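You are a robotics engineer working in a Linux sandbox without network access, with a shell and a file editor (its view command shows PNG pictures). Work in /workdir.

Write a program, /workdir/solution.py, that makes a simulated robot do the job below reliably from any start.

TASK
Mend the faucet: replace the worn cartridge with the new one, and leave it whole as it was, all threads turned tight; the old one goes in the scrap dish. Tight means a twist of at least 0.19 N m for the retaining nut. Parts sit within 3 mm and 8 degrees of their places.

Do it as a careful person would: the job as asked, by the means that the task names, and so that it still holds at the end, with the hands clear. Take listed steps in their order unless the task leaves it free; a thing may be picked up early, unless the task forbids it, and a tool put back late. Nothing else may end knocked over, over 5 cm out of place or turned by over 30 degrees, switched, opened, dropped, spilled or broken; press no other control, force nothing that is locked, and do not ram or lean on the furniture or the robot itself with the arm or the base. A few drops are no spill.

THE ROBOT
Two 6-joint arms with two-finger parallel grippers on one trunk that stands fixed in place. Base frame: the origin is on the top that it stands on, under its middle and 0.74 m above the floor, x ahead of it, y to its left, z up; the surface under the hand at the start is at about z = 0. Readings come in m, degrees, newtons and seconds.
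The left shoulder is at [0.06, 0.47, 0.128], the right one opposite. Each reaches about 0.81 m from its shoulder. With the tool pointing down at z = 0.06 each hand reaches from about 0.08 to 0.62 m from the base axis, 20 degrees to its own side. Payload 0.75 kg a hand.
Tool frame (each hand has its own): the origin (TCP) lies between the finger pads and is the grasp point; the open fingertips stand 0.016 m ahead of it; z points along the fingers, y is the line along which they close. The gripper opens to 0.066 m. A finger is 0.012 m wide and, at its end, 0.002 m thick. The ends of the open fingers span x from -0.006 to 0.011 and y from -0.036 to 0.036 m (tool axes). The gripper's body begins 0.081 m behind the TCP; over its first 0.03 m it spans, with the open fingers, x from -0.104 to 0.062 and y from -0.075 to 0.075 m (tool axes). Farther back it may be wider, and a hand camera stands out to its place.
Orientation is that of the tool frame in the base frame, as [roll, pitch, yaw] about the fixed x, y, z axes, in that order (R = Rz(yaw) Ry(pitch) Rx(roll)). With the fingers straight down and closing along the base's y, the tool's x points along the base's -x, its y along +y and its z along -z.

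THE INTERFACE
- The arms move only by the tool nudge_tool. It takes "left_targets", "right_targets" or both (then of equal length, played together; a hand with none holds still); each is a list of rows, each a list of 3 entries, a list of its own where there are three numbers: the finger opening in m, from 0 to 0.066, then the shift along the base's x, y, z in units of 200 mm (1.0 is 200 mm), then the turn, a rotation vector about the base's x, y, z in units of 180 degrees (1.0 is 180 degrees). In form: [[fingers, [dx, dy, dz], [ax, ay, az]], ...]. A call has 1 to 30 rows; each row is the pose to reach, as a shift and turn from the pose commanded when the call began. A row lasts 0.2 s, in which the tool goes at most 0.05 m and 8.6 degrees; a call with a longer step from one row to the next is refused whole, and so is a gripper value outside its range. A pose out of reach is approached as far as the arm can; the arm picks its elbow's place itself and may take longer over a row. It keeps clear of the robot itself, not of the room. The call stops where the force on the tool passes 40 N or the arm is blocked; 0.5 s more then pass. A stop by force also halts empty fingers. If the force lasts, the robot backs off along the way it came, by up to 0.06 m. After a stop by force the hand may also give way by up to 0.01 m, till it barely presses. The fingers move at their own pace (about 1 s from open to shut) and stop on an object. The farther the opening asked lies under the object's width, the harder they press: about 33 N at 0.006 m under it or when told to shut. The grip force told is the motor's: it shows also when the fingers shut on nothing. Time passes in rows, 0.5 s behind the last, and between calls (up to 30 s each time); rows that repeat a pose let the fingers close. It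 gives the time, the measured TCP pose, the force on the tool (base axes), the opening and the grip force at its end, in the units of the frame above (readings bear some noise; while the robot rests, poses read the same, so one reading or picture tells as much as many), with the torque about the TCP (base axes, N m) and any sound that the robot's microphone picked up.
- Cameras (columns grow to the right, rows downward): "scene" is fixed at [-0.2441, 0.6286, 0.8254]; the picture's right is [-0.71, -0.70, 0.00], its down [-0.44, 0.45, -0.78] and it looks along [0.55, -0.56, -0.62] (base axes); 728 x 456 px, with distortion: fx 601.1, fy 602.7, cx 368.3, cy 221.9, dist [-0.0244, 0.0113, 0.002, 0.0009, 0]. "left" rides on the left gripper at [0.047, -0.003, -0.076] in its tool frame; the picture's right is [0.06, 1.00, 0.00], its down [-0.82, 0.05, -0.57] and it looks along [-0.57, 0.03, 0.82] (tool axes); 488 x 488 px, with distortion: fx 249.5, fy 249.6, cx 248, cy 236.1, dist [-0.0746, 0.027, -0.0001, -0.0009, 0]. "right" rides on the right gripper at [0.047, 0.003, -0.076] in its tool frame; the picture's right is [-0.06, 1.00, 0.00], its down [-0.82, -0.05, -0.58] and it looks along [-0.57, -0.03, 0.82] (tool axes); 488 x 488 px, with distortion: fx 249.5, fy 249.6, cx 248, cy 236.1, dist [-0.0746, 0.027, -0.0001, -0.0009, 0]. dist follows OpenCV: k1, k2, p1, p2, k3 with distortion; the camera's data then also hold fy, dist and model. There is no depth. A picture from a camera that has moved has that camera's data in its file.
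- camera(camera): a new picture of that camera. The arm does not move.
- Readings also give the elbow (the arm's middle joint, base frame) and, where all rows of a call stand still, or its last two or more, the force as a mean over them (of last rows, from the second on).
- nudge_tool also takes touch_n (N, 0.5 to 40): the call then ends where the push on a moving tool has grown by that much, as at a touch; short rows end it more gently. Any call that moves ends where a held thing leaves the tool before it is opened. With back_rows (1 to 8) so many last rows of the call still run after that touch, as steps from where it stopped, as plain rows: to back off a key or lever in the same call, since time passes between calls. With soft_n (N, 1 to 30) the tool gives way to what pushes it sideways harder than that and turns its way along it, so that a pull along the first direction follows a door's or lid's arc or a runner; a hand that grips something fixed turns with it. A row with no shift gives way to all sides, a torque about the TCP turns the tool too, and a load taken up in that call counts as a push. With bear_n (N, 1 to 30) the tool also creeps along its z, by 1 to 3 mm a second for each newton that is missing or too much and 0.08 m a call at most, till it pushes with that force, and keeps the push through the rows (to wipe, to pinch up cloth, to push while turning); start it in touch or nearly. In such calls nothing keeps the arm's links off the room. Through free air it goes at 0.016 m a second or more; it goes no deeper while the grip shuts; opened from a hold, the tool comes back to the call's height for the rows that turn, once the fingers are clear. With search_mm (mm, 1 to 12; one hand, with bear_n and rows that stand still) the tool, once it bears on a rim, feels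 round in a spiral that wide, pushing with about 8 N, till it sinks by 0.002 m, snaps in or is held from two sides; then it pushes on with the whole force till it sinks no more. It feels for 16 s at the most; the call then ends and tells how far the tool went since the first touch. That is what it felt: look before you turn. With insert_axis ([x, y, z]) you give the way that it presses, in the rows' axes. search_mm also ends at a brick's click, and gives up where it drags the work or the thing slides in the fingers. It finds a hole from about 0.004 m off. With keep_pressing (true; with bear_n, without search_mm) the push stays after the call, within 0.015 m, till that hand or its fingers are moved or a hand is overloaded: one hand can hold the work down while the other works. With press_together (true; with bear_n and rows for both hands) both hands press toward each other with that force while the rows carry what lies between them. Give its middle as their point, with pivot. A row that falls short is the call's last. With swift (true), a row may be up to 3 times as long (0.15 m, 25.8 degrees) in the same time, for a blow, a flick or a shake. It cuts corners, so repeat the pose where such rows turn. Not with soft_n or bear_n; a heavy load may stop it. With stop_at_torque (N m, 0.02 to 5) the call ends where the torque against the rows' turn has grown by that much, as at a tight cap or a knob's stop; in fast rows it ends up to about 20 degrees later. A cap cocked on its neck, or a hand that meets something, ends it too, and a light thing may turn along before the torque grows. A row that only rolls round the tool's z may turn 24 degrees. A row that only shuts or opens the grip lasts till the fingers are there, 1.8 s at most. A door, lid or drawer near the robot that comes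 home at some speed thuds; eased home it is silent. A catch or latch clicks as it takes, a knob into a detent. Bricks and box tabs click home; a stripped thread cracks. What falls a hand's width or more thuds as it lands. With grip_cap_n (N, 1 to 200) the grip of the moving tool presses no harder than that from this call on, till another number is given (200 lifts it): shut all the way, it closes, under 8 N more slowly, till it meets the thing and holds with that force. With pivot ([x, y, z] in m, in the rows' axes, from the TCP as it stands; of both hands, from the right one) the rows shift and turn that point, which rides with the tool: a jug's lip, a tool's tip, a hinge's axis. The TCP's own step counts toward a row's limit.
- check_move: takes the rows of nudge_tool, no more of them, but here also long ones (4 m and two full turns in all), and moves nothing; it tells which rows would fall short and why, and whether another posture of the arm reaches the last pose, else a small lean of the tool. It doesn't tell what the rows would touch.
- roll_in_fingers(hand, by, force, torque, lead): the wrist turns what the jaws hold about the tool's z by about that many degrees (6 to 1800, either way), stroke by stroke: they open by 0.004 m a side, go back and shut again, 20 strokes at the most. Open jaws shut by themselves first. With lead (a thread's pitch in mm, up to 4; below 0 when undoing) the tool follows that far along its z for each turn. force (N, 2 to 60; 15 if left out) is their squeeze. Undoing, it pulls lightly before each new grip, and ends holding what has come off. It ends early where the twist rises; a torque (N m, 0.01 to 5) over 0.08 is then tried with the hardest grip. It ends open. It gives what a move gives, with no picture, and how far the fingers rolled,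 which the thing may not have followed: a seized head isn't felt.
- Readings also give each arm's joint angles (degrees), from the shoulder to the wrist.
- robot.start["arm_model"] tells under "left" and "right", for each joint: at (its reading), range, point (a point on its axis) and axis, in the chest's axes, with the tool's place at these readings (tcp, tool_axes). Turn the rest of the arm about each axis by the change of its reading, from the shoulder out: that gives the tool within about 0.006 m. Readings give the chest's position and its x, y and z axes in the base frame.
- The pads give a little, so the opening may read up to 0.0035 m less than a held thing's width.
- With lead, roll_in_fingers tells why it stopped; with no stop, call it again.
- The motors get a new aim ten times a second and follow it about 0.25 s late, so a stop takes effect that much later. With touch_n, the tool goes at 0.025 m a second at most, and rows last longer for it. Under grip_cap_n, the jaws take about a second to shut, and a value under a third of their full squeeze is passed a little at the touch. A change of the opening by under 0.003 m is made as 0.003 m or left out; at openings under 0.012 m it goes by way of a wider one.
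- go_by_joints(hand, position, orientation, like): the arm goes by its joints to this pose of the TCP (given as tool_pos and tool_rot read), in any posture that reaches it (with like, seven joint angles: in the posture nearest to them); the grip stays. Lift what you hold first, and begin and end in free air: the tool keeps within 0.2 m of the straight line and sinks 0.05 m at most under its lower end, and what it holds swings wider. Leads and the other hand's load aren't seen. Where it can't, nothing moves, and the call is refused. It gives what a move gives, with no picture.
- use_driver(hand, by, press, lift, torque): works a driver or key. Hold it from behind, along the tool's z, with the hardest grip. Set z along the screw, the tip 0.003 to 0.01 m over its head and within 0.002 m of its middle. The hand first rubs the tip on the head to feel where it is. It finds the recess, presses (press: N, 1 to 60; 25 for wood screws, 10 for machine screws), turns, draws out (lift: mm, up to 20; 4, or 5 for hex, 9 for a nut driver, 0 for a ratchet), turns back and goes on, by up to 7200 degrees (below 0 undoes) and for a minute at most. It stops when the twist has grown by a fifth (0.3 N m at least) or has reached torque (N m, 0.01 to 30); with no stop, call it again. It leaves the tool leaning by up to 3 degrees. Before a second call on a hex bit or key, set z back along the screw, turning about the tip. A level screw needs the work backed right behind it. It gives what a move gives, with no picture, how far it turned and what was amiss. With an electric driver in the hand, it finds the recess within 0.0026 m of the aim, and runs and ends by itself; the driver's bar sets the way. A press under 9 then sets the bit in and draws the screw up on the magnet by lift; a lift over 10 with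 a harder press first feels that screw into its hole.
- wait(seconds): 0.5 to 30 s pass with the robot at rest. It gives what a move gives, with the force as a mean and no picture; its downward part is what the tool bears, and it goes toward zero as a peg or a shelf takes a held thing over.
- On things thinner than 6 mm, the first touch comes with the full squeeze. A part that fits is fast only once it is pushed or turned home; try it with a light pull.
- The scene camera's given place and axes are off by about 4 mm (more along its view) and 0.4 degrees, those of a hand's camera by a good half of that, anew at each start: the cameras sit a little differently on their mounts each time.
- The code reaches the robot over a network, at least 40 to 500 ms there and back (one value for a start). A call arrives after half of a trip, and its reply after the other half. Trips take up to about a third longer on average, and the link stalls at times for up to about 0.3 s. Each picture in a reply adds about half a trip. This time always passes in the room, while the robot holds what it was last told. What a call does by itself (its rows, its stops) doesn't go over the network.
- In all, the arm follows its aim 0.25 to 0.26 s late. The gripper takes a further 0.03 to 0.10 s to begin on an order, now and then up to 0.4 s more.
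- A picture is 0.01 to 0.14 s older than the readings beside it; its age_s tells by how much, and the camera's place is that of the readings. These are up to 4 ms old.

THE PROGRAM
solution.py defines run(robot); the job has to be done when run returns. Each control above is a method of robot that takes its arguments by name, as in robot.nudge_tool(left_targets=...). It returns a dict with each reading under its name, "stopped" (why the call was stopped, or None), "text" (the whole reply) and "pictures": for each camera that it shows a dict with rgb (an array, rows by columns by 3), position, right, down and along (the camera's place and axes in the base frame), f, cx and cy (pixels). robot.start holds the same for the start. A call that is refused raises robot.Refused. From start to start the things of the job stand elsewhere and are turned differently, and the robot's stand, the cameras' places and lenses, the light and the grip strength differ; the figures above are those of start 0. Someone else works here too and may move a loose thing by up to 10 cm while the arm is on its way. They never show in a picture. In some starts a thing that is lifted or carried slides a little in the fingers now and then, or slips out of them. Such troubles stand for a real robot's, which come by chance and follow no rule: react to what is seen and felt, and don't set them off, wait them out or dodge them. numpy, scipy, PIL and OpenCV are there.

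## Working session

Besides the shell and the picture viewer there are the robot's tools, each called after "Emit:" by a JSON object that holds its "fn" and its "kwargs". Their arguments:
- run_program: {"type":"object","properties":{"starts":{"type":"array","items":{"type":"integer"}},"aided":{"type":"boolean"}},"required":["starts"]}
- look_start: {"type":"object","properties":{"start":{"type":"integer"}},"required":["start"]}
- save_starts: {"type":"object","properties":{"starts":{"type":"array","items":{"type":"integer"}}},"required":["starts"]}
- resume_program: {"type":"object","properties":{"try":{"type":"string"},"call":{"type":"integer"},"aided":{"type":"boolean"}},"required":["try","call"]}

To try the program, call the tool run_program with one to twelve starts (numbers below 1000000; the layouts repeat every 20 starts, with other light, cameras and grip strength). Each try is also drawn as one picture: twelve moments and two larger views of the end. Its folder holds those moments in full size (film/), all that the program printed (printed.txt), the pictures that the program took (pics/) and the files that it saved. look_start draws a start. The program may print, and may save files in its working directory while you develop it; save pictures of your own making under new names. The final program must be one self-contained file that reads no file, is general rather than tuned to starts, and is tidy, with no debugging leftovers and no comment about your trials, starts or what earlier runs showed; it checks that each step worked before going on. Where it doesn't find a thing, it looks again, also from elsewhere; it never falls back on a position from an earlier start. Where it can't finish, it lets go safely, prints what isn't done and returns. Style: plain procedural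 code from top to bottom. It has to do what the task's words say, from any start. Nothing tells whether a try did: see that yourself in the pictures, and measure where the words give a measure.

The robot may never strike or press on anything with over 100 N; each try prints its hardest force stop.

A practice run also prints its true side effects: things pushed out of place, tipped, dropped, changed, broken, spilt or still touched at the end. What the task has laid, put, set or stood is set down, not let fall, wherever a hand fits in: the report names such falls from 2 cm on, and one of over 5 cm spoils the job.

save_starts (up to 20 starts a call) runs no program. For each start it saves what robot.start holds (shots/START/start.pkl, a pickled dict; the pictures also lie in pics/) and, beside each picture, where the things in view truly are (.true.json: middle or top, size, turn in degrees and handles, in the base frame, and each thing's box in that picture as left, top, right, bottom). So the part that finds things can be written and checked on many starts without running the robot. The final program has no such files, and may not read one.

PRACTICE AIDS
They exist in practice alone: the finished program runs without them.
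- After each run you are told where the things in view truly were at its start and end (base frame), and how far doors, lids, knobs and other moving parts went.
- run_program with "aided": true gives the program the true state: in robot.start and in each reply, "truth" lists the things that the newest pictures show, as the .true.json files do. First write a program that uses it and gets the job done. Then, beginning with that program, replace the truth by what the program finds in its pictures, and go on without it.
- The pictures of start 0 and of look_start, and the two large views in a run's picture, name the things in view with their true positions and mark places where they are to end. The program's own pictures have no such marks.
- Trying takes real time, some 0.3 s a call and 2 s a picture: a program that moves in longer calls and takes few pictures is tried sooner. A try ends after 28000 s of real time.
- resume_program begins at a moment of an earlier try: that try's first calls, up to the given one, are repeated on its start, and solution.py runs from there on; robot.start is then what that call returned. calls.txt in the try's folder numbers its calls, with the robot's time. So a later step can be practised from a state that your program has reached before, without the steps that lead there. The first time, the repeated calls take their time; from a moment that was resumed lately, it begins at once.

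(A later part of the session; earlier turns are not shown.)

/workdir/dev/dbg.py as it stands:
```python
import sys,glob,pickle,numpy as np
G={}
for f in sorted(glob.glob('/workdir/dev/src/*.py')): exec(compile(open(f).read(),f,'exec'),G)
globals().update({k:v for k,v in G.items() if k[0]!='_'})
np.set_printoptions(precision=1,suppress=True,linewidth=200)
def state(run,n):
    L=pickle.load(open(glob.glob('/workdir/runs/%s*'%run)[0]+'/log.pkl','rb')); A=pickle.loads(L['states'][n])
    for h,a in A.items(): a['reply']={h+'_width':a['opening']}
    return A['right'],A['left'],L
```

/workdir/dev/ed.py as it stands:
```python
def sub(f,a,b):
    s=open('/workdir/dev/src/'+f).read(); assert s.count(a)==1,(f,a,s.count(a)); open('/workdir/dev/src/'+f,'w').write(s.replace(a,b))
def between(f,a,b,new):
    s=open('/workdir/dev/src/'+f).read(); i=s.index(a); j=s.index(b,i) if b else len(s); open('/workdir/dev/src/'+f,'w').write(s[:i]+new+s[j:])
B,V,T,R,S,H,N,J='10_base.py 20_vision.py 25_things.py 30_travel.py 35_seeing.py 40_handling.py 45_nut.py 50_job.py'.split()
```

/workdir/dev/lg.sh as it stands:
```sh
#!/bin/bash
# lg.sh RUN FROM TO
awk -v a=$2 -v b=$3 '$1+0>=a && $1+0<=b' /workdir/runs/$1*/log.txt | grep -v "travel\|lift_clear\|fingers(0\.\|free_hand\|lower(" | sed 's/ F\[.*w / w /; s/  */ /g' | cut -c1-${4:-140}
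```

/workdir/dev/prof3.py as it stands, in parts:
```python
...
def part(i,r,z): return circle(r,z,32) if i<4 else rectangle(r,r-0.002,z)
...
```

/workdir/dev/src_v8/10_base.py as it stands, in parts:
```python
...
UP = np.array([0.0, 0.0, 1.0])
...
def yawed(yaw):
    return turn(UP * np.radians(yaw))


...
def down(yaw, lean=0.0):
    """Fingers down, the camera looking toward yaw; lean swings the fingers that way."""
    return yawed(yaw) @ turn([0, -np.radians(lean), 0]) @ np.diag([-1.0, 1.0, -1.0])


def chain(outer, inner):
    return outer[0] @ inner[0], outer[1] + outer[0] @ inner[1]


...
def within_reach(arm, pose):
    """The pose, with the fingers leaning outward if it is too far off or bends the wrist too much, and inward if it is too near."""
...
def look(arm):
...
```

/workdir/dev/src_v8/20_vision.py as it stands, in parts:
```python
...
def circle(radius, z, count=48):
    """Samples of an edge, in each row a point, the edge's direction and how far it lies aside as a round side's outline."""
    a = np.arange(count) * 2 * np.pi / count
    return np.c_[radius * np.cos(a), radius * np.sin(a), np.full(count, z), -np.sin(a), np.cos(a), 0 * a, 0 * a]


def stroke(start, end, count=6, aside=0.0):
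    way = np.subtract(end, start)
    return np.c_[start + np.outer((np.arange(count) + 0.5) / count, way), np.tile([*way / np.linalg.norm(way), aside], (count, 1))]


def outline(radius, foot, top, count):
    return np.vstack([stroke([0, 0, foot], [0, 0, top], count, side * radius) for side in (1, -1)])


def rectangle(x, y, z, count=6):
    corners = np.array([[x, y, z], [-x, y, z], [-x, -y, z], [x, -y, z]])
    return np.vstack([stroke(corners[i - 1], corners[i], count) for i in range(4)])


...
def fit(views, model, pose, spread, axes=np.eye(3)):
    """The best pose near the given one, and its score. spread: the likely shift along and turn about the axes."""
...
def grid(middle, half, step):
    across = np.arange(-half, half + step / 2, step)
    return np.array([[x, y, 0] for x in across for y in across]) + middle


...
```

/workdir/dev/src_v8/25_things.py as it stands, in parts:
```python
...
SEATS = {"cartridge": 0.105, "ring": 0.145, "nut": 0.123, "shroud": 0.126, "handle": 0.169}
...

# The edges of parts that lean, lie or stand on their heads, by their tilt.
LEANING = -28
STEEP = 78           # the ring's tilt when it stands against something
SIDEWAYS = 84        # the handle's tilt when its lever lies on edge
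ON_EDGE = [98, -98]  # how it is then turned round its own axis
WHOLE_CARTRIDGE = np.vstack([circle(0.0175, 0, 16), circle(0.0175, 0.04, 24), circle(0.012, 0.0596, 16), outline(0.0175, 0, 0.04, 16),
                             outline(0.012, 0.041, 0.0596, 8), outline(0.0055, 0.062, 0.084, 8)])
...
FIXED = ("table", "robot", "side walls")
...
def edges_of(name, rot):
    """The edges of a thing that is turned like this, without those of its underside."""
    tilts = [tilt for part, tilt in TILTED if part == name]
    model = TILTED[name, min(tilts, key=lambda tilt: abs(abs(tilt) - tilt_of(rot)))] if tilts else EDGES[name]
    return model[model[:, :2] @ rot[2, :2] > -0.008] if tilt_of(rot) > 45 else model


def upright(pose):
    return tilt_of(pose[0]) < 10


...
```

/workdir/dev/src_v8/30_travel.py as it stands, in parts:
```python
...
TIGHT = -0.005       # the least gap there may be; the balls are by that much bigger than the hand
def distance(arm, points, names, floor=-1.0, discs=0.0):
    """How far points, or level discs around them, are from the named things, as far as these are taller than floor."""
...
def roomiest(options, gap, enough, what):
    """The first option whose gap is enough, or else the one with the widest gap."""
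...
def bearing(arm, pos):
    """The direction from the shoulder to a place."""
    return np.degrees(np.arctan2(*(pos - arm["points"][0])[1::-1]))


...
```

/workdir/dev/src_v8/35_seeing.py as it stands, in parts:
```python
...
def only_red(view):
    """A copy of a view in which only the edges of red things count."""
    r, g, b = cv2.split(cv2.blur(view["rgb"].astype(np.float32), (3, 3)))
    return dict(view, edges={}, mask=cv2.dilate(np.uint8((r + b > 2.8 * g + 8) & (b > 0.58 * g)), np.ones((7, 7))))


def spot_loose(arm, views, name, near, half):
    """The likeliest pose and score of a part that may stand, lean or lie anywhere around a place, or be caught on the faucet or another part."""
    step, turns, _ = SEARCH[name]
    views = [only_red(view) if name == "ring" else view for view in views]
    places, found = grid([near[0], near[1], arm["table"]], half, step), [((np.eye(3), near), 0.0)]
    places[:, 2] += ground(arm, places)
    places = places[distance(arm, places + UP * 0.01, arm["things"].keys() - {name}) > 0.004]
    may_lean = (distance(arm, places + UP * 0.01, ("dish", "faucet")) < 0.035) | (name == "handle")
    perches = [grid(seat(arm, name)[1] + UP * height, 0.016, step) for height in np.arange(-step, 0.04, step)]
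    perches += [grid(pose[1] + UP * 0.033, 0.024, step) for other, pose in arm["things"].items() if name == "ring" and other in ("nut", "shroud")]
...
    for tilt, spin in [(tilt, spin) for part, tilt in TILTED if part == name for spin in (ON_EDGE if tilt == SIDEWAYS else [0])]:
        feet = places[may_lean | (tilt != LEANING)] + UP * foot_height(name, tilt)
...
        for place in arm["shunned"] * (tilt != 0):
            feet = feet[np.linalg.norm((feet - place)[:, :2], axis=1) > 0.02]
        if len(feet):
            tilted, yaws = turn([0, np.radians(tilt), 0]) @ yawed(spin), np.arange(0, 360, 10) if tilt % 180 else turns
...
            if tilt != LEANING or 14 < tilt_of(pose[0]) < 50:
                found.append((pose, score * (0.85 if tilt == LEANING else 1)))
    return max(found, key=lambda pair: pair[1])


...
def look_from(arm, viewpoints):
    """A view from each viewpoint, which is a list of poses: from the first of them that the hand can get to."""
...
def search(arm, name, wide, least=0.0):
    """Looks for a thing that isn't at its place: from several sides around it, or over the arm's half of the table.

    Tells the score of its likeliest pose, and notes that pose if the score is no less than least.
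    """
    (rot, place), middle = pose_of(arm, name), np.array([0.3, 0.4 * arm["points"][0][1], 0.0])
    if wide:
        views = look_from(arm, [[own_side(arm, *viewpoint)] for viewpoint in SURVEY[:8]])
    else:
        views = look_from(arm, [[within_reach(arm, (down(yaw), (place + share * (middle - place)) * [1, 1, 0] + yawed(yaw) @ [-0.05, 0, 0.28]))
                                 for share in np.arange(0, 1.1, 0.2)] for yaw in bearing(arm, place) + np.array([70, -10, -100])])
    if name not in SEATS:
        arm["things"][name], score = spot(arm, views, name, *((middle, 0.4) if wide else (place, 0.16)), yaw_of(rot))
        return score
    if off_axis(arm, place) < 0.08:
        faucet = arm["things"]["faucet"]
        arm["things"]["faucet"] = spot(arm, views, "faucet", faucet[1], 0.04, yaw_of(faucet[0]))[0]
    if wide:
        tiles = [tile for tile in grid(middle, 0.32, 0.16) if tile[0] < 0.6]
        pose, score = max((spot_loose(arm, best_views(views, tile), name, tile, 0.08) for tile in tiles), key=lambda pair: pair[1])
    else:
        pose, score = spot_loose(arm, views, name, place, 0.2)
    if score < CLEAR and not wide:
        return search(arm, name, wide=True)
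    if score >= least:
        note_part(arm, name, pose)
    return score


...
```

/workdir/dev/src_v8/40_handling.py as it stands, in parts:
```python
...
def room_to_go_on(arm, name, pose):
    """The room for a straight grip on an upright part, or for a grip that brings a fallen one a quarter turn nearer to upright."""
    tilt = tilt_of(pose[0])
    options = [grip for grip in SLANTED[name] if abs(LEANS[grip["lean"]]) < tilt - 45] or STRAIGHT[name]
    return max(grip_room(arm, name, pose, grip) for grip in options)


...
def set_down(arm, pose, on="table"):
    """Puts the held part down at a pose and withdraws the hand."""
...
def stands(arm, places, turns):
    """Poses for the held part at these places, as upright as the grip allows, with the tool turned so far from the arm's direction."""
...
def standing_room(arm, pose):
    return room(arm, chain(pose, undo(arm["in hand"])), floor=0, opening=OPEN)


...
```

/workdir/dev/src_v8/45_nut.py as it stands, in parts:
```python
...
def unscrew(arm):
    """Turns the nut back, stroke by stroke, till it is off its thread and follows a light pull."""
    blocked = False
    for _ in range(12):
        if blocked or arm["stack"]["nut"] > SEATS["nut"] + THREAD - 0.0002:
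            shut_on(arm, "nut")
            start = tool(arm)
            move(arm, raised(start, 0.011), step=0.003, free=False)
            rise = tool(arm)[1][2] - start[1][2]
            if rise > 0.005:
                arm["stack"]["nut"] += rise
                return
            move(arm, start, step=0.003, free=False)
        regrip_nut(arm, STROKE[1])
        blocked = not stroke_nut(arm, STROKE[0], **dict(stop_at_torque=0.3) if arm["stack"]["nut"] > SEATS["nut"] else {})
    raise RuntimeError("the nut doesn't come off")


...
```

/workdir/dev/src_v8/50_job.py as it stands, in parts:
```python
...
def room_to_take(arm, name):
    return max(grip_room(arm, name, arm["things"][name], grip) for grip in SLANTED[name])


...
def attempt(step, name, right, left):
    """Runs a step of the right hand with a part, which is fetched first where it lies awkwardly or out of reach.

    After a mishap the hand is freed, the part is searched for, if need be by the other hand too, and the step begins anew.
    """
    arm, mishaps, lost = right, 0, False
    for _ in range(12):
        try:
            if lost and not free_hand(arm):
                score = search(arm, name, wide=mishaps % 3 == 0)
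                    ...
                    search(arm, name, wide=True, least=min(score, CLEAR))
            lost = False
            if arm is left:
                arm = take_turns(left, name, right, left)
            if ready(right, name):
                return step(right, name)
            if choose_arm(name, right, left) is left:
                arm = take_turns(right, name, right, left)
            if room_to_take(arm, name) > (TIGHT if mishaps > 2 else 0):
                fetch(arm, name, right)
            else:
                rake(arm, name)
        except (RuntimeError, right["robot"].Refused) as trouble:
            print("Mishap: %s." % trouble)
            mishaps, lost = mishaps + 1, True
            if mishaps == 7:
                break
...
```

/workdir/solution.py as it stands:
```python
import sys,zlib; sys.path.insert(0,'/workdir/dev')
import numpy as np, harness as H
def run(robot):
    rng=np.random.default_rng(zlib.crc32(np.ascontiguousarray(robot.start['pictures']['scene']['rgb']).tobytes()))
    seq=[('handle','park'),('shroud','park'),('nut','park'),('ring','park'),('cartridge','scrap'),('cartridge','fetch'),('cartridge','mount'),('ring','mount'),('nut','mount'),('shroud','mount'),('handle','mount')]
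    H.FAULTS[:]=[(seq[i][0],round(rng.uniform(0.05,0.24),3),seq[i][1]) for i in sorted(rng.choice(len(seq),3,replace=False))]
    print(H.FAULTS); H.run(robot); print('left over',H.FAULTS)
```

Emit:
{"fn": "run_program", "kwargs": {"starts": [172,173,174,175,176,177], "aided": true}}

```text
start 172: the program ran to its end; ended at 1286 s after 628 calls; force stops 0; side effects: mixer shroud was dropped, not set down; mixer handle was dropped, not set down; mixer nut was dropped, not set down; picture: runs/063_start172/film.png
truly, at the start (base frame, m): faucet body middle [0.264, -0.057, 0.065], turned -47.0 degrees; new cartridge middle [0.382, 0.235, 0.042], turned -98.0 degrees; chrome shroud middle [0.298, -0.093, 0.143], turned -47.0 degrees; faucet handle middle [0.278, -0.072, 0.189], turned -47.0 degrees; worn cartridge middle [0.298, -0.093, 0.147], turned -47.0 degrees; scrap dish top [0.365, -0.339, 0.004], turned -61.0 degrees; scrap dish middle [0.365, -0.339, 0.014], turned -61.0 degrees
truly, at the end (base frame, m): faucet body middle [0.264, -0.057, 0.065], turned -47.0 degrees; new cartridge middle [0.297, -0.094, 0.147], turned -47.0 degrees; chrome shroud middle [0.297, -0.094, 0.143], turned 105.0 degrees; faucet handle middle [0.278, -0.073, 0.189], turned -47.0 degrees; worn cartridge middle [0.367, -0.353, 0.046], turned -158.0 degrees; scrap dish top [0.37, -0.356, 0.004], turned -60.0 degrees; scrap dish middle [0.37, -0.356, 0.014], turned -60.0 degrees
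[('shroud', 0.107, 'park'), ('nut', 0.09, 'park'), ('handle', 0.236, 'mount')]
Mishap: the shroud slipped in the fingers.
Mishap: the nut slipped in the fingers.
Mishap: the handle slipped in the fingers.
The faucet is mended.
calls 628 real 1048 s
left over []

start 173: the program ran to its end; ended at 1101 s after 596 calls; force stops 0; side effects: none; picture: runs/063_start173/film.png
truly, at the start (base frame, m): faucet body middle [0.173, 0.032, 0.065], turned -71.0 degrees; new cartridge middle [0.265, 0.231, 0.042], turned -61.0 degrees; chrome shroud middle [0.189, -0.016, 0.143], turned -71.0 degrees; faucet handle middle [0.18, 0.012, 0.189], turned -71.0 degrees; worn cartridge middle [0.189, -0.016, 0.147], turned -71.0 degrees; scrap dish top [0.266, -0.305, 0.004], turned -109.0 degrees; faucet leaflet middle [0.496, -0.04, 0.133], turned -93.0 degrees; scrap dish middle [0.266, -0.305, 0.014], turned -109.0 degrees
truly, at the end (base frame, m): faucet body middle [0.173, 0.032, 0.065], turned -71.0 degrees; new cartridge middle [0.189, -0.016, 0.147], turned 109.0 degrees; chrome shroud middle [0.19, -0.015, 0.143], turned 157.0 degrees; retaining nut middle [0.189, -0.016, 0.14], turned -163.0 degrees; faucet handle middle [0.18, 0.012, 0.189], turned -71.0 degrees; worn cartridge middle [0.267, -0.308, 0.046], turned -142.0 degrees; scrap dish top [0.266, -0.305, 0.004], turned -109.0 degrees; scrap dish middle [0.266, -0.305, 0.014], turned -109.0 degrees
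[('shroud', 0.112, 'park'), ('cartridge', 0.085, 'fetch'), ('cartridge', 0.177, 'mount')]
Mishap: the shroud slipped in the fingers.
Mishap: the cartridge slipped in the fingers.
Mishap: the cartridge slipped in the fingers.
The faucet is mended.
calls 596 real 905 s
left over []

start 174: the program ran to its end; ended at 1179 s after 547 calls; force stops 0; side effects: none; picture: runs/063_start174/film.png
truly, at the start (base frame, m): faucet body middle [0.232, -0.071, 0.065], turned -74.0 degrees; new cartridge middle [0.355, 0.231, 0.042], turned -110.0 degrees; chrome shroud middle [0.246, -0.119, 0.143], turned -74.0 degrees; faucet handle middle [0.238, -0.091, 0.189], turned -74.0 degrees; worn cartridge middle [0.246, -0.119, 0.147], turned -74.0 degrees; scrap dish top [0.4, -0.312, 0.004], turned -73.0 degrees; scrap dish middle [0.4, -0.312, 0.014], turned -73.0 degrees
truly, at the end (base frame, m): faucet body middle [0.232, -0.071, 0.065], turned -74.0 degrees; new cartridge middle [0.246, -0.119, 0.147], turned -74.0 degrees; chrome shroud middle [0.246, -0.119, 0.143], turned -73.0 degrees; faucet handle middle [0.238, -0.091, 0.189], turned -75.0 degrees; worn cartridge middle [0.412, -0.33, 0.046], turned 22.0 degrees; scrap dish top [0.407, -0.329, 0.004], turned -66.0 degrees; scrap dish middle [0.407, -0.329, 0.014], turned -66.0 degrees
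[('ring', 0.207, 'park'), ('cartridge', 0.187, 'scrap'), ('nut', 0.085, 'mount')]
Mishap: the ring slipped in the fingers.
Mishap: the cartridge slipped in the fingers.
Mishap: the nut slipped in the fingers.
The faucet is mended.
calls 547 real 834 s
left over []

start 175: the program ran to its end; ended at 1318 s after 635 calls; force stops 0; side effects: none; picture: runs/063_start175/film.png
truly, at the start (base frame, m): faucet body middle [0.145, -0.081, 0.065], turned -96.0 degrees; new cartridge middle [0.172, 0.2, 0.042], turned -95.0 degrees; chrome shroud middle [0.14, -0.131, 0.143], turned -96.0 degrees; faucet handle middle [0.143, -0.102, 0.189], turned -96.0 degrees; worn cartridge middle [0.14, -0.131, 0.147], turned -96.0 degrees; scrap dish top [0.199, -0.302, 0.004], turned -109.0 degrees; scrap dish middle [0.199, -0.302, 0.014], turned -109.0 degrees; faucet leaflet middle [0.396, -0.037, 0.133], turned -87.0 degrees
truly, at the end (base frame, m): faucet body middle [0.145, -0.081, 0.065], turned -96.0 degrees; new cartridge middle [0.14, -0.131, 0.147], turned -96.0 degrees; chrome shroud middle [0.14, -0.13, 0.143], turned -95.0 degrees; retaining nut middle [0.14, -0.131, 0.14], turned -38.0 degrees; faucet handle middle [0.217, -0.255, 0.016], turned -48.0 degrees; worn cartridge middle [0.203, -0.296, 0.046], turned -128.0 degrees; scrap dish top [0.198, -0.297, 0.004], turned -110.0 degrees; scrap dish middle [0.198, -0.297, 0.014], turned -110.0 degrees; faucet leaflet middle [0.396, -0.037, 0.133], turned -87.0 degrees
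[('ring', 0.096, 'park'), ('ring', 0.091, 'mount'), ('handle', 0.158, 'mount')]
Mishap: the ring slipped in the fingers.
Mishap: the ring slipped in the fingers.
Mishap: the handle slipped in the fingers.
Mishap: there is no room to get at the handle.
Mishap: there is no room to get at the handle.
Mishap: there is no room to get at the handle.
Mishap: there is no room to get at the handle.
Mishap: there is no room to get at the handle.
Mishap: there is no room to get at the handle.
Stopped, because the tries with the handle keep failing. Not done: put the handle on.
calls 635 real 1385 s
left over []

start 176: the program ran to its end; ended at 966 s after 439 calls; force stops 0; side effects: none; picture: runs/063_start176/film.png
truly, at the start (base frame, m): faucet body middle [0.225, -0.054, 0.065], turned -138.0 degrees; new cartridge middle [0.273, 0.232, 0.042], turned -84.0 degrees; chrome shroud middle [0.187, -0.088, 0.143], turned -138.0 degrees; faucet handle middle [0.209, -0.069, 0.189], turned -138.0 degrees; scrap dish top [0.298, -0.336, 0.004], turned -80.0 degrees; scrap dish middle [0.298, -0.336, 0.014], turned -80.0 degrees; faucet leaflet middle [0.501, -0.021, 0.133], turned -87.0 degrees
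truly, at the end (base frame, m): faucet body middle [0.225, -0.054, 0.065], turned -138.0 degrees; new cartridge middle [0.273, 0.232, 0.042], turned -84.0 degrees; pressure ring middle [0.187, -0.088, 0.149], turned -138.0 degrees; chrome shroud middle [0.257, -0.196, 0.017], turned 114.0 degrees; retaining nut middle [0.109, -0.359, 0.025], turned -12.0 degrees; faucet handle middle [0.072, -0.208, 0.019], turned 23.0 degrees; worn cartridge middle [0.187, -0.088, 0.147], turned -138.0 degrees; scrap dish top [0.298, -0.336, 0.004], turned -80.0 degrees; scrap dish middle [0.298, -0.336, 0.014], turned -80.0 degrees
[('nut', 0.118, 'park'), ('ring', 0.055, 'park'), ('ring', 0.148, 'mount')]
Mishap: the nut slipped in the fingers.
Mishap: there is no room to get at the nut.
Mishap: there is no room to get at the nut.
Mishap: there is no room to get at the nut.
Mishap: there is no room to get at the nut.
Mishap: there is no room to take the nut.
Mishap: there is no room to take the nut.
Stopped, because the tries with the nut keep failing. Not done: take the nut off, take the ring off, put the worn cartridge in the dish, put the cartridge on, put the ring on, put the nut on, put the shroud on, put the handle on.
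calls 439 real 1015 s
left over [('ring', 0.055, 'park'), ('ring', 0.148, 'mount')]

start 177: the program ran to its end; ended at 1803 s after 853 calls; force stops 0; side effects: none; picture: runs/063_start177/film.png
truly, at the start (base frame, m): faucet body middle [0.21, 0.063, 0.065], turned -83.0 degrees; new cartridge middle [0.236, 0.241, 0.042], turned -111.0 degrees; chrome shroud middle [0.216, 0.014, 0.143], turned -83.0 degrees; faucet handle middle [0.212, 0.042, 0.189], turned -83.0 degrees; worn cartridge middle [0.216, 0.014, 0.147], turned -83.0 degrees; scrap dish top [0.27, -0.34, 0.004], turned -71.0 degrees; faucet leaflet middle [0.487, -0.018, 0.133], turned -88.0 degrees; scrap dish middle [0.27, -0.34, 0.014], turned -71.0 degrees
truly, at the end (base frame, m): faucet body middle [0.21, 0.063, 0.065], turned -83.0 degrees; new cartridge middle [0.216, 0.013, 0.147], turned -83.0 degrees; chrome shroud middle [0.216, 0.014, 0.143], turned -83.0 degrees; faucet handle middle [0.213, 0.042, 0.189], turned -84.0 degrees; worn cartridge middle [0.273, -0.34, 0.046], turned -147.0 degrees; scrap dish top [0.27, -0.34, 0.004], turned -71.0 degrees; scrap dish middle [0.27, -0.34, 0.014], turned -71.0 degrees
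[('handle', 0.223, 'park'), ('ring', 0.116, 'park'), ('handle', 0.148, 'mount')]
Mishap: the handle slipped in the fingers.
Mishap: the right arm was stopped (it falls short).
Mishap: the ring slipped in the fingers.
Mishap: the handle slipped in the fingers.
Mishap: the handle isn't between the fingers.
The faucet is mended.
calls 853 real 1727 s
left over []
```

```bash
cd /workdir/dev; python t22.py 063_start175 handle 063_start176 nut; ./lg.sh 063_start172 0 700 100 | grep " T \|STOP\|set_down" | grep -v "dish" | head -24; ./lg.sh 063_start177 0 900 120 | grep -v "fit#\|scan#" | grep -B7 "falls short\|between the fingers"
```

```text
063_start175 {'name': 'faucet handle', 'centre': [0.217, -0.255, 0.016], 'size': [0.09, 0.032, 0.039], 'yaw': -48.0, 'tilt': 84, 'foot_top_z': [-0.007, 0.039]}
063_start176 {'name': 'retaining nut', 'centre': [0.109, -0.359, 0.025], 'size': [0.051, 0.051, 0.033], 'yaw': -12.0, 'tilt': 90, 'foot_top_z': [-0.005, 0.055]}
 55 set_down([ 180. -160. 0.4] y8.4 t[0. 0.]) right
 76 set_down([ 240. -240. 0.4] y172.1 t[0. 0.]) right
 76 T chrome shroud [0.207, -0.23, 0.017] 49.0 180 [0.0, 0.034]
 78 STOP injected slip of the shroud
 100 set_down([ 500. -440. 30.4] y-61.1 t[50.2 27.7]) right
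 109 T chrome shroud [0.501, -0.431, 0.029] 118.0 90 [-0.012, 0.07]
 120 T chrome shroud [0.5, -0.429, 0.029] 117.0 90 [-0.012, 0.07]
 122 set_down([ 200. -240. 0.4] y29.0 t[0. 0.]) right
 132 T chrome shroud [0.195, -0.237, 0.017] 151.0 0 [0.0, 0.034]
 152 set_down([ 200. -240. 0.4] y-31.5 t[0. 0.]) right
 181 T retaining nut [0.298, -0.093, 0.141] 143.0 0 [0.124, 0.157]
 187 T retaining nut [0.298, -0.093, 0.141] -29.0 0 [0.125, 0.158]
 194 T retaining nut [0.298, -0.094, 0.142] 158.0 0 [0.125, 0.159]
 200 T retaining nut [0.298, -0.094, 0.143] -13.0 0 [0.126, 0.16]
 206 T retaining nut [0.298, -0.094, 0.144] 175.0 0 [0.127, 0.16]
 211 T retaining nut [0.298, -0.093, 0.144] 2.0 1 [0.127, 0.161]
 213 T retaining nut [0.297, -0.096, 0.151] 3.0 2 [0.133, 0.169]
 216 T pressure ring [0.298, -0.093, 0.149] -45.0 0 [0.145, 0.153]
 217 set_down([ 260. -380. 0.4] y-114.1 t[0. 0.]) right
 218 T retaining nut [0.396, -0.232, 0.017] 84.0 180 [0.0, 0.033]
 220 STOP injected slip of the nut
 244 set_down([ 500. -440. 26.4] y-61.1 t[-50.2 -27.7]) right
 254 T retaining nut [0.473, -0.443, 0.026] 119.0 90 [-0.008, 0.059]
 255 T retaining nut [0.478, -0.452, 0.026] -61.0 90 [0.0, 0.051]
 233 fingers(0) -> 0.0275 [ 298.7 -143.3 20.2] y5.0 t[-0. -0.] w 27.5
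 235 H faucet handle below TCP 0.8 tilt 1 z 0.025 w 27.5 
 235 park() right
 236 set_down([ 280. -160. 0.7] y55.1 t[0. 0.]) right
 237 H faucet handle below TCP 17.3 tilt 31 z 0.036 w 29.1 SLID
 238 H faucet handle below TCP 34.4 tilt 95 z 0.014 w 30.3 SLID
 239 H faucet handle below TCP 26.8 tilt 83 z -0.004 w 27.6 SLID
 239 !! Mishap: the right arm was stopped (it falls short).
--
 683 search(handle) right
 691 search(handle) right
 713 search(handle) left
 733 fetch(handle) right
 733 pick(handle) right
 737 SIGHT handle 1 True 0.35
 740 SIGHT handle 2 False 0.21
 740 !! Mishap: the handle isn't between the fingers.
```

View /workdir/v/a.png

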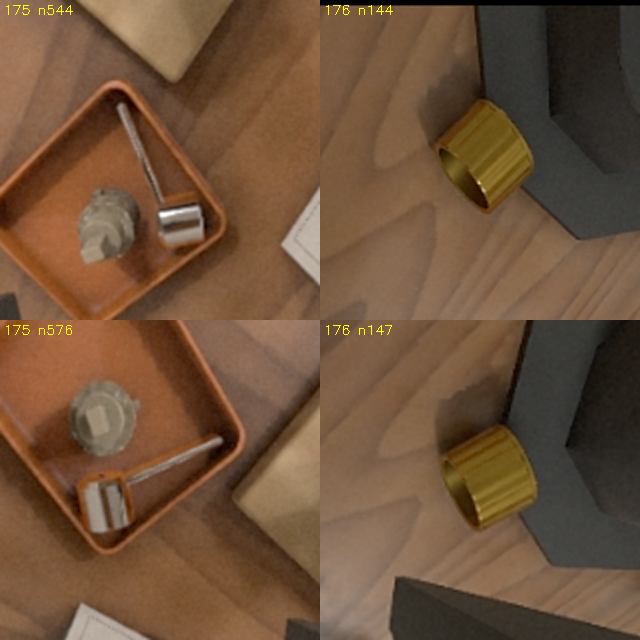

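```bash
cd /workdir/dev; cat > e6.py <<'E'
from ed import *
sub(J,'''    for _ in range(12):
        try:
            if lost''','''    for tries in range(12):
        try:
            if lost''')
sub(J,'''(TIGHT if mishaps > 2 else 0)''','''(TIGHT if tries > 3 else 0)''')
sub(J,'''which is fetched first where it lies awkwardly or out of reach.''','''which is fetched first where it lies awkwardly or out of reach, or raked free.''')
sub(T,'''# The edges of parts that lean, lie or stand on their heads, by their tilt.
LEANING = -28
STEEP = 78           # the ring's tilt when it stands against something
SIDEWAYS = 84        # the handle's tilt when its lever lies on edge
ON_EDGE = [98, -98]  # how it is then turned round its own axis
''','''LEANING = -28        # the tilt of a part that leans on something, or of the handle on its lever's tip
STEEP = 78           # the ring's tilt when it stands against something
SIDEWAYS = 84        # the handle's tilt when its lever lies on edge
ON_EDGE = [98, -98]  # how it is then turned round its own axis

# The edges of parts that lean, lie or stand on their heads, by their tilt.
''')
sub(H,'''or for a grip that brings a fallen one a quarter turn nearer to upright.''','''or for a grip that brings a fallen one nearer to upright.''')
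sub(S,'''that may stand, lean or lie anywhere around a place, or be caught on the faucet or another part."""''','''that may stand, lean, lie or be perched on something, anywhere around a place."""''')
E
PYTHONPATH=. python e6.py; cd ..; cat dev/src/*.py > solution.py; python - <<'E'
import ast,re
s=open('/workdir/solution.py').read(); t=ast.parse(s)
names=[n.name for n in t.body if isinstance(n,ast.FunctionDef)]+[x.id for n in t.body if isinstance(n,ast.Assign) for x in n.targets]
print('unused',[n for n in names if len(re.findall(r'\b%s\b'%n,s))<2],'lines',s.count('\n'),'longest',max(map(len,s.split('\n'))),'over140',sum(len(l)>140 for l in s.split('\n')))
print([l for l in s.split('\n') if re.search(r'\bopen\(|pickle|truth|print\(',l)])
E
sed -n '/^def only_red/,/^def sight/p' solution.py; awk 'length>140 {print FNR": "$0}' solution.py
```

```text
unused [] lines 1373 longest 147 over140 10
['            print("Mishap: %s." % trouble)', '        print("The faucet is mended.")', '        print("Stopped, because %s. Not done: %s." % (trouble, ", ".join(step[0] for step in to_do)))', '            print("The %s hand stays where it is, because %s." % (arm["hand"], trouble))']
def only_red(view):
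    """A copy of a view in which only the edges of red things count."""
    r, g, b = cv2.split(cv2.blur(view["rgb"].astype(np.float32), (3, 3)))
    return dict(view, edges={}, mask=cv2.dilate(np.uint8((r + b > 2.8 * g + 8) & (b > 0.58 * g)), np.ones((7, 7))))


def spot_loose(arm, views, name, near, half):
    """The likeliest pose and score of a part that may stand, lean, lie or be perched on something, anywhere around a place."""
    step, turns, _ = SEARCH[name]
    views = [only_red(view) if name == "ring" else view for view in views]
    places, found = grid([near[0], near[1], arm["table"]], half, step), [((np.eye(3), near), 0.0)]
    places[:, 2] += ground(arm, places)
    places = places[distance(arm, places + UP * 0.01, arm["things"].keys() - {name}) > 0.004]
    may_lean = (distance(arm, places + UP * 0.01, ("dish", "faucet")) < 0.035) | (name == "handle")
    perches = [grid(seat(arm, name)[1] + UP * height, 0.016, step) for height in np.arange(-step, 0.04, step)]
    perches += [grid(pose[1] + UP * 0.033, 0.024, step) for other, pose in arm["things"].items() if name == "ring" and other in ("nut", "shroud")]
    perches = [perch for perch in perches if np.linalg.norm((perch.mean(0) - near)[:2]) < 1.5 * half]
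    for tilt, spin in [(tilt, spin) for part, tilt in TILTED if part == name for spin in (ON_EDGE if tilt == SIDEWAYS else [0])]:
        feet = places[may_lean | (tilt != LEANING)] + UP * foot_height(name, tilt)
        feet = np.vstack([feet] + perches * (tilt < 45))
        for place in arm["shunned"] * (tilt != 0):
            feet = feet[np.linalg.norm((feet - place)[:, :2], axis=1) > 0.02]
        if len(feet):
            tilted, yaws = turn([0, np.radians(tilt), 0]) @ yawed(spin), np.arange(0, 360, 10) if tilt % 180 else turns
            pose, score = scan(views, edges_of(name, tilted)[::2], feet, step, yaws, tilted, tilt in (LEANING, STEEP))
            if tilt != LEANING or 14 < tilt_of(pose[0]) < 50:
                found.append((pose, score * (0.85 if tilt == LEANING else 1)))
    return max(found, key=lambda pair: pair[1])


def sight(arm, name, views, spread):
489:     ("handle", SIDEWAYS): np.vstack([circle(0.0152, 0, 24), circle(0.0158, 0.025, 24), outline(0.0155, 0, 0.025, 8), outline(0.009, 0, 0.025, 8)]
490:                                     + [stroke([-0.02, y, z], [-0.0725, y, z + 0.009], 10) for y in (0.008, -0.008) for z in (0.023, 0.026)]),
491:     ("handle", 173): np.vstack([circle(0.0152, 0), rectangle(0.0068, 0.0045, 0, 4), stroke([-0.072, 0.008, 0.0307], [-0.072, -0.008, 0.0307])]
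759:     perches += [grid(pose[1] + UP * 0.033, 0.024, step) for other, pose in arm["things"].items() if name == "ring" and other in ("nut", "shroud")]
828:         views = look_from(arm, [[within_reach(arm, (down(yaw), (place + share * (middle - place)) * [1, 1, 0] + yawed(yaw) @ [-0.05, 0, 0.28]))
930:     seen, score = fit([look(arm)], edges_of(name, pose[0]), pose, [0.001, 0.001, 0.001 * (name in arm["stack"]), 0, 0, 0.03 * (name == "handle")])
1026:     set_down(arm, roomiest(stands(arm, places, (0, 60, -60, 120, -120)), lambda pose: standing_room(arm, pose), 0.03, "for the " + arm["held"]))
1161:     left["things"] = {name: left["things"][name] if name in FIXED else chain(left["from right"], pose) for name, pose in right["things"].items()}
1181:     return max([right, left] if right["things"][name][1][1] < 0 else [left, right], key=lambda arm: np.clip(room_to_take(arm, name), TIGHT, 0.005))
1189:     for yaw in sorted(range(0, 360, 15), key=lambda yaw: -distance(arm, middle + np.outer([0.015, 0.04], yawed(yaw)[:, 0]), others).sum())[:5]:
```

```bash
cd /workdir/dev; cat > e7.py <<'E'
from ed import *
between(T,'''    ("handle", SIDEWAYS):''','''FIXED =''','''    ("handle", SIDEWAYS): np.vstack(
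        [circle(0.0152, 0, 24), circle(0.0158, 0.025, 24), outline(0.0155, 0, 0.025, 8), outline(0.009, 0, 0.025, 8)]
        + [stroke([-0.02, y, z], [-0.0725, y, z + 0.009], 10) for y in (0.008, -0.008) for z in (0.023, 0.026)]),
    ("handle", 173): np.vstack(
        [circle(0.0152, 0), rectangle(0.0068, 0.0045, 0, 4), stroke([-0.072, 0.008, 0.0307], [-0.072, -0.008, 0.0307])]
        + [stroke([-0.02, y, 0.0204], [-0.072, y, 0.0307], 14) for y in (0.008, -0.008)])}

''')
sub(S,'''    perches += [grid(pose[1] + UP * 0.033, 0.024, step) for other, pose in arm["things"].items() if name == "ring" and other in ("nut", "shroud")]
''','''    if name == "ring":
        views = [only_red(view) for view in views]
        perches += [grid(pose[1] + UP * 0.033, 0.024, step) for other, pose in arm["things"].items() if other in ("nut", "shroud")]
''')
sub(S,'''    views = [only_red(view) if name == "ring" else view for view in views]
''','')
between(S,'''        views = look_from(arm, [[within_reach(arm, (down(yaw), (place''','''    if name not in SEATS:''','''        aims = [(place + share * (middle - place)) * [1, 1, 0] for share in np.arange(0, 1.1, 0.2)]
        views = look_from(arm, [[within_reach(arm, (down(yaw), aim + yawed(yaw) @ [-0.05, 0, 0.28])) for aim in aims]
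                                for yaw in bearing(arm, place) + np.array([70, -10, -100])])
''')
sub(H,'''    seen, score = fit([look(arm)], edges_of(name, pose[0]), pose, [0.001, 0.001, 0.001 * (name in arm["stack"]), 0, 0, 0.03 * (name == "handle")])
''','''    spread = [0.001, 0.001, 0.001 * (name in arm["stack"]), 0, 0, 0.03 * (name == "handle")]
    seen, score = fit([look(arm)], edges_of(name, pose[0]), pose, spread)
''')
sub(H,'''    set_down(arm, roomiest(stands(arm, places, (0, 60, -60, 120, -120)), lambda pose: standing_room(arm, pose), 0.03, "for the " + arm["held"]))
''','''    poses = stands(arm, places, (0, 60, -60, 120, -120))
    set_down(arm, roomiest(poses, lambda pose: standing_room(arm, pose), 0.03, "for the " + arm["held"]))
''')
sub(J,'''    left["things"] = {name: left["things"][name] if name in FIXED else chain(left["from right"], pose) for name, pose in right["things"].items()}
''','''    left["things"] = {name: left["things"][name] if name in FIXED else chain(left["from right"], pose)
                      for name, pose in right["things"].items()}
''')
sub(J,'''    return max([right, left] if right["things"][name][1][1] < 0 else [left, right], key=lambda arm: np.clip(room_to_take(arm, name), TIGHT, 0.005))
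''','''    arms = [right, left] if right["things"][name][1][1] < 0 else [left, right]
    return max(arms, key=lambda arm: np.clip(room_to_take(arm, name), TIGHT, 0.005))
''')
sub(J,'''    for yaw in sorted(range(0, 360, 15), key=lambda yaw: -distance(arm, middle + np.outer([0.015, 0.04], yawed(yaw)[:, 0]), others).sum())[:5]:
''','''    yaws = sorted(range(0, 360, 15), key=lambda yaw: -distance(arm, middle + np.outer([0.015, 0.04], yawed(yaw)[:, 0]), others).sum())
    for yaw in yaws[:5]:
''')
E
PYTHONPATH=. python e7.py; export OMP_NUM_THREADS=1; python t24.py | grep -v rake; cd ..; cat dev/src/*.py > solution.py; cp -r dev/src dev/src_v9; awk 'length>140' solution.py | wc -l; md5sum solution.py
```

```text
056_start166 323 ['0.28', '0.59', '0.73'] 0.73 [ 128.3 -149.9   16.8] tilt 73 true [0.123, -0.155, 0.019] 108 right room -1000.0
056_start167 182 ['1.07', '1.10', '0.52'] 1.07 [ 151.5 -145.5   31.8] tilt 0 true [0.156, -0.146, 0.038] 0 right room 4.2
056_start170 176 ['0.61', '0.65', '0.35'] 0.61 [ 245.5 -103.5  141.2] tilt 0 true [0.241, -0.103, 0.149] 0 right room 141.0
    there is no room to get at the ring
049_start155 174 ['1.05', '0.08', '0.52'] 1.05 [ 256.5 -174.1   -2.5] tilt 0 true [0.251, -0.167, 0.004] 180 right room 7.0
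0
382f96b3eb3944b65326f524fa78f718  solution.py
```

Emit:
{"fn": "run_program", "kwargs": {"starts": [300,301,302,303,304,305], "aided": false}}

```text
start 300: the program ran to its end; ended at 1588 s after 625 calls; force stops 0; side effects: none; picture: runs/064_start300/film.png
truly, at the start (base frame, m): faucet body middle [0.183, -0.034, 0.065], turned -61.0 degrees; new cartridge middle [0.241, 0.24, 0.042], turned -70.0 degrees; chrome shroud middle [0.207, -0.078, 0.143], turned -61.0 degrees; faucet handle middle [0.193, -0.053, 0.189], turned -61.0 degrees; worn cartridge middle [0.207, -0.078, 0.147], turned -61.0 degrees; scrap dish top [0.297, -0.31, 0.004], turned -111.0 degrees; scrap dish middle [0.297, -0.31, 0.014], turned -111.0 degrees; faucet leaflet middle [0.505, -0.005, 0.133], turned -93.0 degrees
truly, at the end (base frame, m): faucet body middle [0.183, -0.034, 0.065], turned -61.0 degrees; new cartridge middle [0.241, 0.24, 0.042], turned -70.0 degrees; pressure ring middle [0.278, -0.434, 0.004], turned -112.0 degrees; chrome shroud middle [0.173, -0.234, 0.017], turned 124.0 degrees; retaining nut middle [0.416, -0.331, 0.017], turned -141.0 degrees; faucet handle middle [0.095, -0.168, 0.019], turned -96.0 degrees; worn cartridge middle [0.217, -0.074, 0.162], turned -64.0 degrees; scrap dish top [0.297, -0.31, 0.004], turned -111.0 degrees; scrap dish middle [0.297, -0.31, 0.014], turned -111.0 degrees
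Mishap: the handle doesn't stand where it was put.
Mishap: the cartridge slipped in the fingers.
Mishap: the cartridge slipped in the fingers.
Mishap: there is no room to get at the cartridge.
Mishap: there is no room to get at the cartridge.
Mishap: there is no room to take the cartridge.
Mishap: there is no room to take the cartridge.
Mishap: there is no room to get at the cartridge.
Stopped, because the tries with the cartridge keep failing. Not done: put the worn cartridge in the dish, put the cartridge on, put the ring on, put the nut on, put the shroud on, put the handle on.

start 301: the program ran to its end; ended at 760 s after 430 calls; force stops 0; side effects: none; picture: runs/064_start301/film.png
truly, at the start (base frame, m): faucet body middle [0.2, -0.093, 0.065], turned -45.0 degrees; new cartridge middle [0.275, 0.202, 0.042], turned -104.0 degrees; chrome shroud middle [0.236, -0.128, 0.143], turned -45.0 degrees; faucet handle middle [0.215, -0.108, 0.189], turned -45.0 degrees; scrap dish top [0.263, -0.327, 0.004], turned -77.0 degrees; scrap dish middle [0.263, -0.327, 0.014], turned -77.0 degrees
truly, at the end (base frame, m): faucet body middle [0.2, -0.093, 0.065], turned -45.0 degrees; new cartridge middle [0.236, -0.128, 0.147], turned -45.0 degrees; chrome shroud middle [0.236, -0.128, 0.143], turned -44.0 degrees; faucet handle middle [0.215, -0.108, 0.189], turned -44.0 degrees; worn cartridge middle [0.263, -0.329, 0.046], turned -144.0 degrees; scrap dish top [0.263, -0.327, 0.004], turned -77.0 degrees; scrap dish middle [0.263, -0.327, 0.014], turned -77.0 degrees
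The faucet is mended.

start 302: the program ran to its end; ended at 806 s after 413 calls; force stops 0; side effects: none; picture: runs/064_start302/film.png
truly, at the start (base frame, m): faucet body middle [0.144, -0.015, 0.065], turned -83.0 degrees; new cartridge middle [0.242, 0.255, 0.042], turned -90.0 degrees; chrome shroud middle [0.15, -0.064, 0.143], turned -83.0 degrees; faucet handle middle [0.147, -0.036, 0.189], turned -83.0 degrees; worn cartridge middle [0.15, -0.064, 0.147], turned -83.0 degrees; scrap dish top [0.259, -0.313, 0.004], turned -73.0 degrees; scrap dish middle [0.259, -0.313, 0.014], turned -73.0 degrees
truly, at the end (base frame, m): faucet body middle [0.144, -0.015, 0.065], turned -83.0 degrees; new cartridge middle [0.15, -0.064, 0.147], turned -83.0 degrees; chrome shroud middle [0.149, -0.065, 0.143], turned -83.0 degrees; retaining nut middle [0.15, -0.064, 0.14], turned -27.0 degrees; faucet handle middle [0.146, -0.036, 0.189], turned -82.0 degrees; worn cartridge middle [0.261, -0.316, 0.046], turned -141.0 degrees; scrap dish top [0.259, -0.313, 0.004], turned -73.0 degrees; scrap dish middle [0.259, -0.313, 0.014], turned -73.0 degrees
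The faucet is mended.

start 303: the program ran to its end; ended at 776 s after 463 calls; force stops 0; side effects: none; picture: runs/064_start303/film.png
truly, at the start (base frame, m): faucet body middle [0.236, 0.026, 0.065], turned -69.0 degrees; new cartridge middle [0.349, 0.214, 0.042], turned -100.0 degrees; chrome shroud middle [0.253, -0.021, 0.143], turned -69.0 degrees; faucet handle middle [0.243, 0.006, 0.189], turned -69.0 degrees; scrap dish top [0.358, -0.317, 0.004], turned -75.0 degrees; scrap dish middle [0.358, -0.317, 0.014], turned -75.0 degrees; faucet leaflet middle [0.6, -0.022, 0.133], turned -91.0 degrees
truly, at the end (base frame, m): faucet body middle [0.236, 0.026, 0.065], turned -69.0 degrees; new cartridge middle [0.253, -0.021, 0.147], turned -70.0 degrees; chrome shroud middle [0.254, -0.022, 0.143], turned -69.0 degrees; faucet handle middle [0.243, 0.006, 0.189], turned -69.0 degrees; worn cartridge middle [0.362, -0.317, 0.046], turned -154.0 degrees; scrap dish top [0.358, -0.317, 0.004], turned -75.0 degrees; scrap dish middle [0.358, -0.317, 0.014], turned -75.0 degrees
Mishap: the ring doesn't go onto its seat.
The faucet is mended.

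start 304: the program ran to its end; ended at 778 s after 462 calls; force stops 0; side effects: none; picture: runs/064_start304/film.png
truly, at the start (base frame, m): faucet body middle [0.224, 0.029, 0.065], turned -162.0 degrees; new cartridge middle [0.252, 0.204, 0.042], turned -69.0 degrees; chrome shroud middle [0.177, 0.014, 0.143], turned -162.0 degrees; retaining nut middle [0.177, 0.014, 0.14], turned -162.0 degrees; faucet handle middle [0.204, 0.023, 0.189], turned -162.0 degrees; worn cartridge middle [0.177, 0.014, 0.147], turned -162.0 degrees; scrap dish top [0.282, -0.329, 0.004], turned -91.0 degrees; scrap dish middle [0.282, -0.329, 0.014], turned -91.0 degrees; faucet leaflet middle [0.515, -0.004, 0.133], turned -88.0 degrees
truly, at the end (base frame, m): faucet body middle [0.224, 0.029, 0.065], turned -162.0 degrees; new cartridge middle [0.177, 0.013, 0.147], turned -161.0 degrees; chrome shroud middle [0.177, 0.014, 0.143], turned -161.0 degrees; retaining nut middle [0.177, 0.014, 0.14], turned -127.0 degrees; faucet handle middle [0.204, 0.023, 0.189], turned -162.0 degrees; worn cartridge middle [0.284, -0.329, 0.046], turned -147.0 degrees; scrap dish top [0.282, -0.329, 0.004], turned -91.0 degrees; scrap dish middle [0.282, -0.329, 0.014], turned -91.0 degrees
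Mishap: the nut slipped in the fingers.
The faucet is mended.

start 305: the program ran to its end; ended at 748 s after 435 calls; force stops 0; side effects: none; picture: runs/064_start305/film.png
truly, at the start (base frame, m): faucet body middle [0.2, -0.072, 0.065], turned -69.0 degrees; new cartridge middle [0.281, 0.153, 0.042], turned -69.0 degrees; chrome shroud middle [0.219, -0.118, 0.143], turned -69.0 degrees; faucet handle middle [0.208, -0.091, 0.189], turned -69.0 degrees; worn cartridge middle [0.219, -0.118, 0.147], turned -69.0 degrees; scrap dish top [0.259, -0.388, 0.004], turned -70.0 degrees; scrap dish middle [0.259, -0.388, 0.014], turned -70.0 degrees; faucet leaflet middle [0.49, -0.059, 0.133], turned -95.0 degrees
truly, at the end (base frame, m): faucet body middle [0.2, -0.072, 0.065], turned -69.0 degrees; new cartridge middle [0.219, -0.118, 0.147], turned -69.0 degrees; pressure ring middle [0.219, -0.118, 0.149], turned -59.0 degrees; chrome shroud middle [0.219, -0.118, 0.143], turned -70.0 degrees; faucet handle middle [0.208, -0.091, 0.189], turned -69.0 degrees; worn cartridge middle [0.261, -0.39, 0.046], turned -158.0 degrees; scrap dish top [0.259, -0.388, 0.004], turned -70.0 degrees; scrap dish middle [0.259, -0.388, 0.014], turned -70.0 degrees
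Mishap: the nut slipped in the fingers.
The faucet is mended.
```

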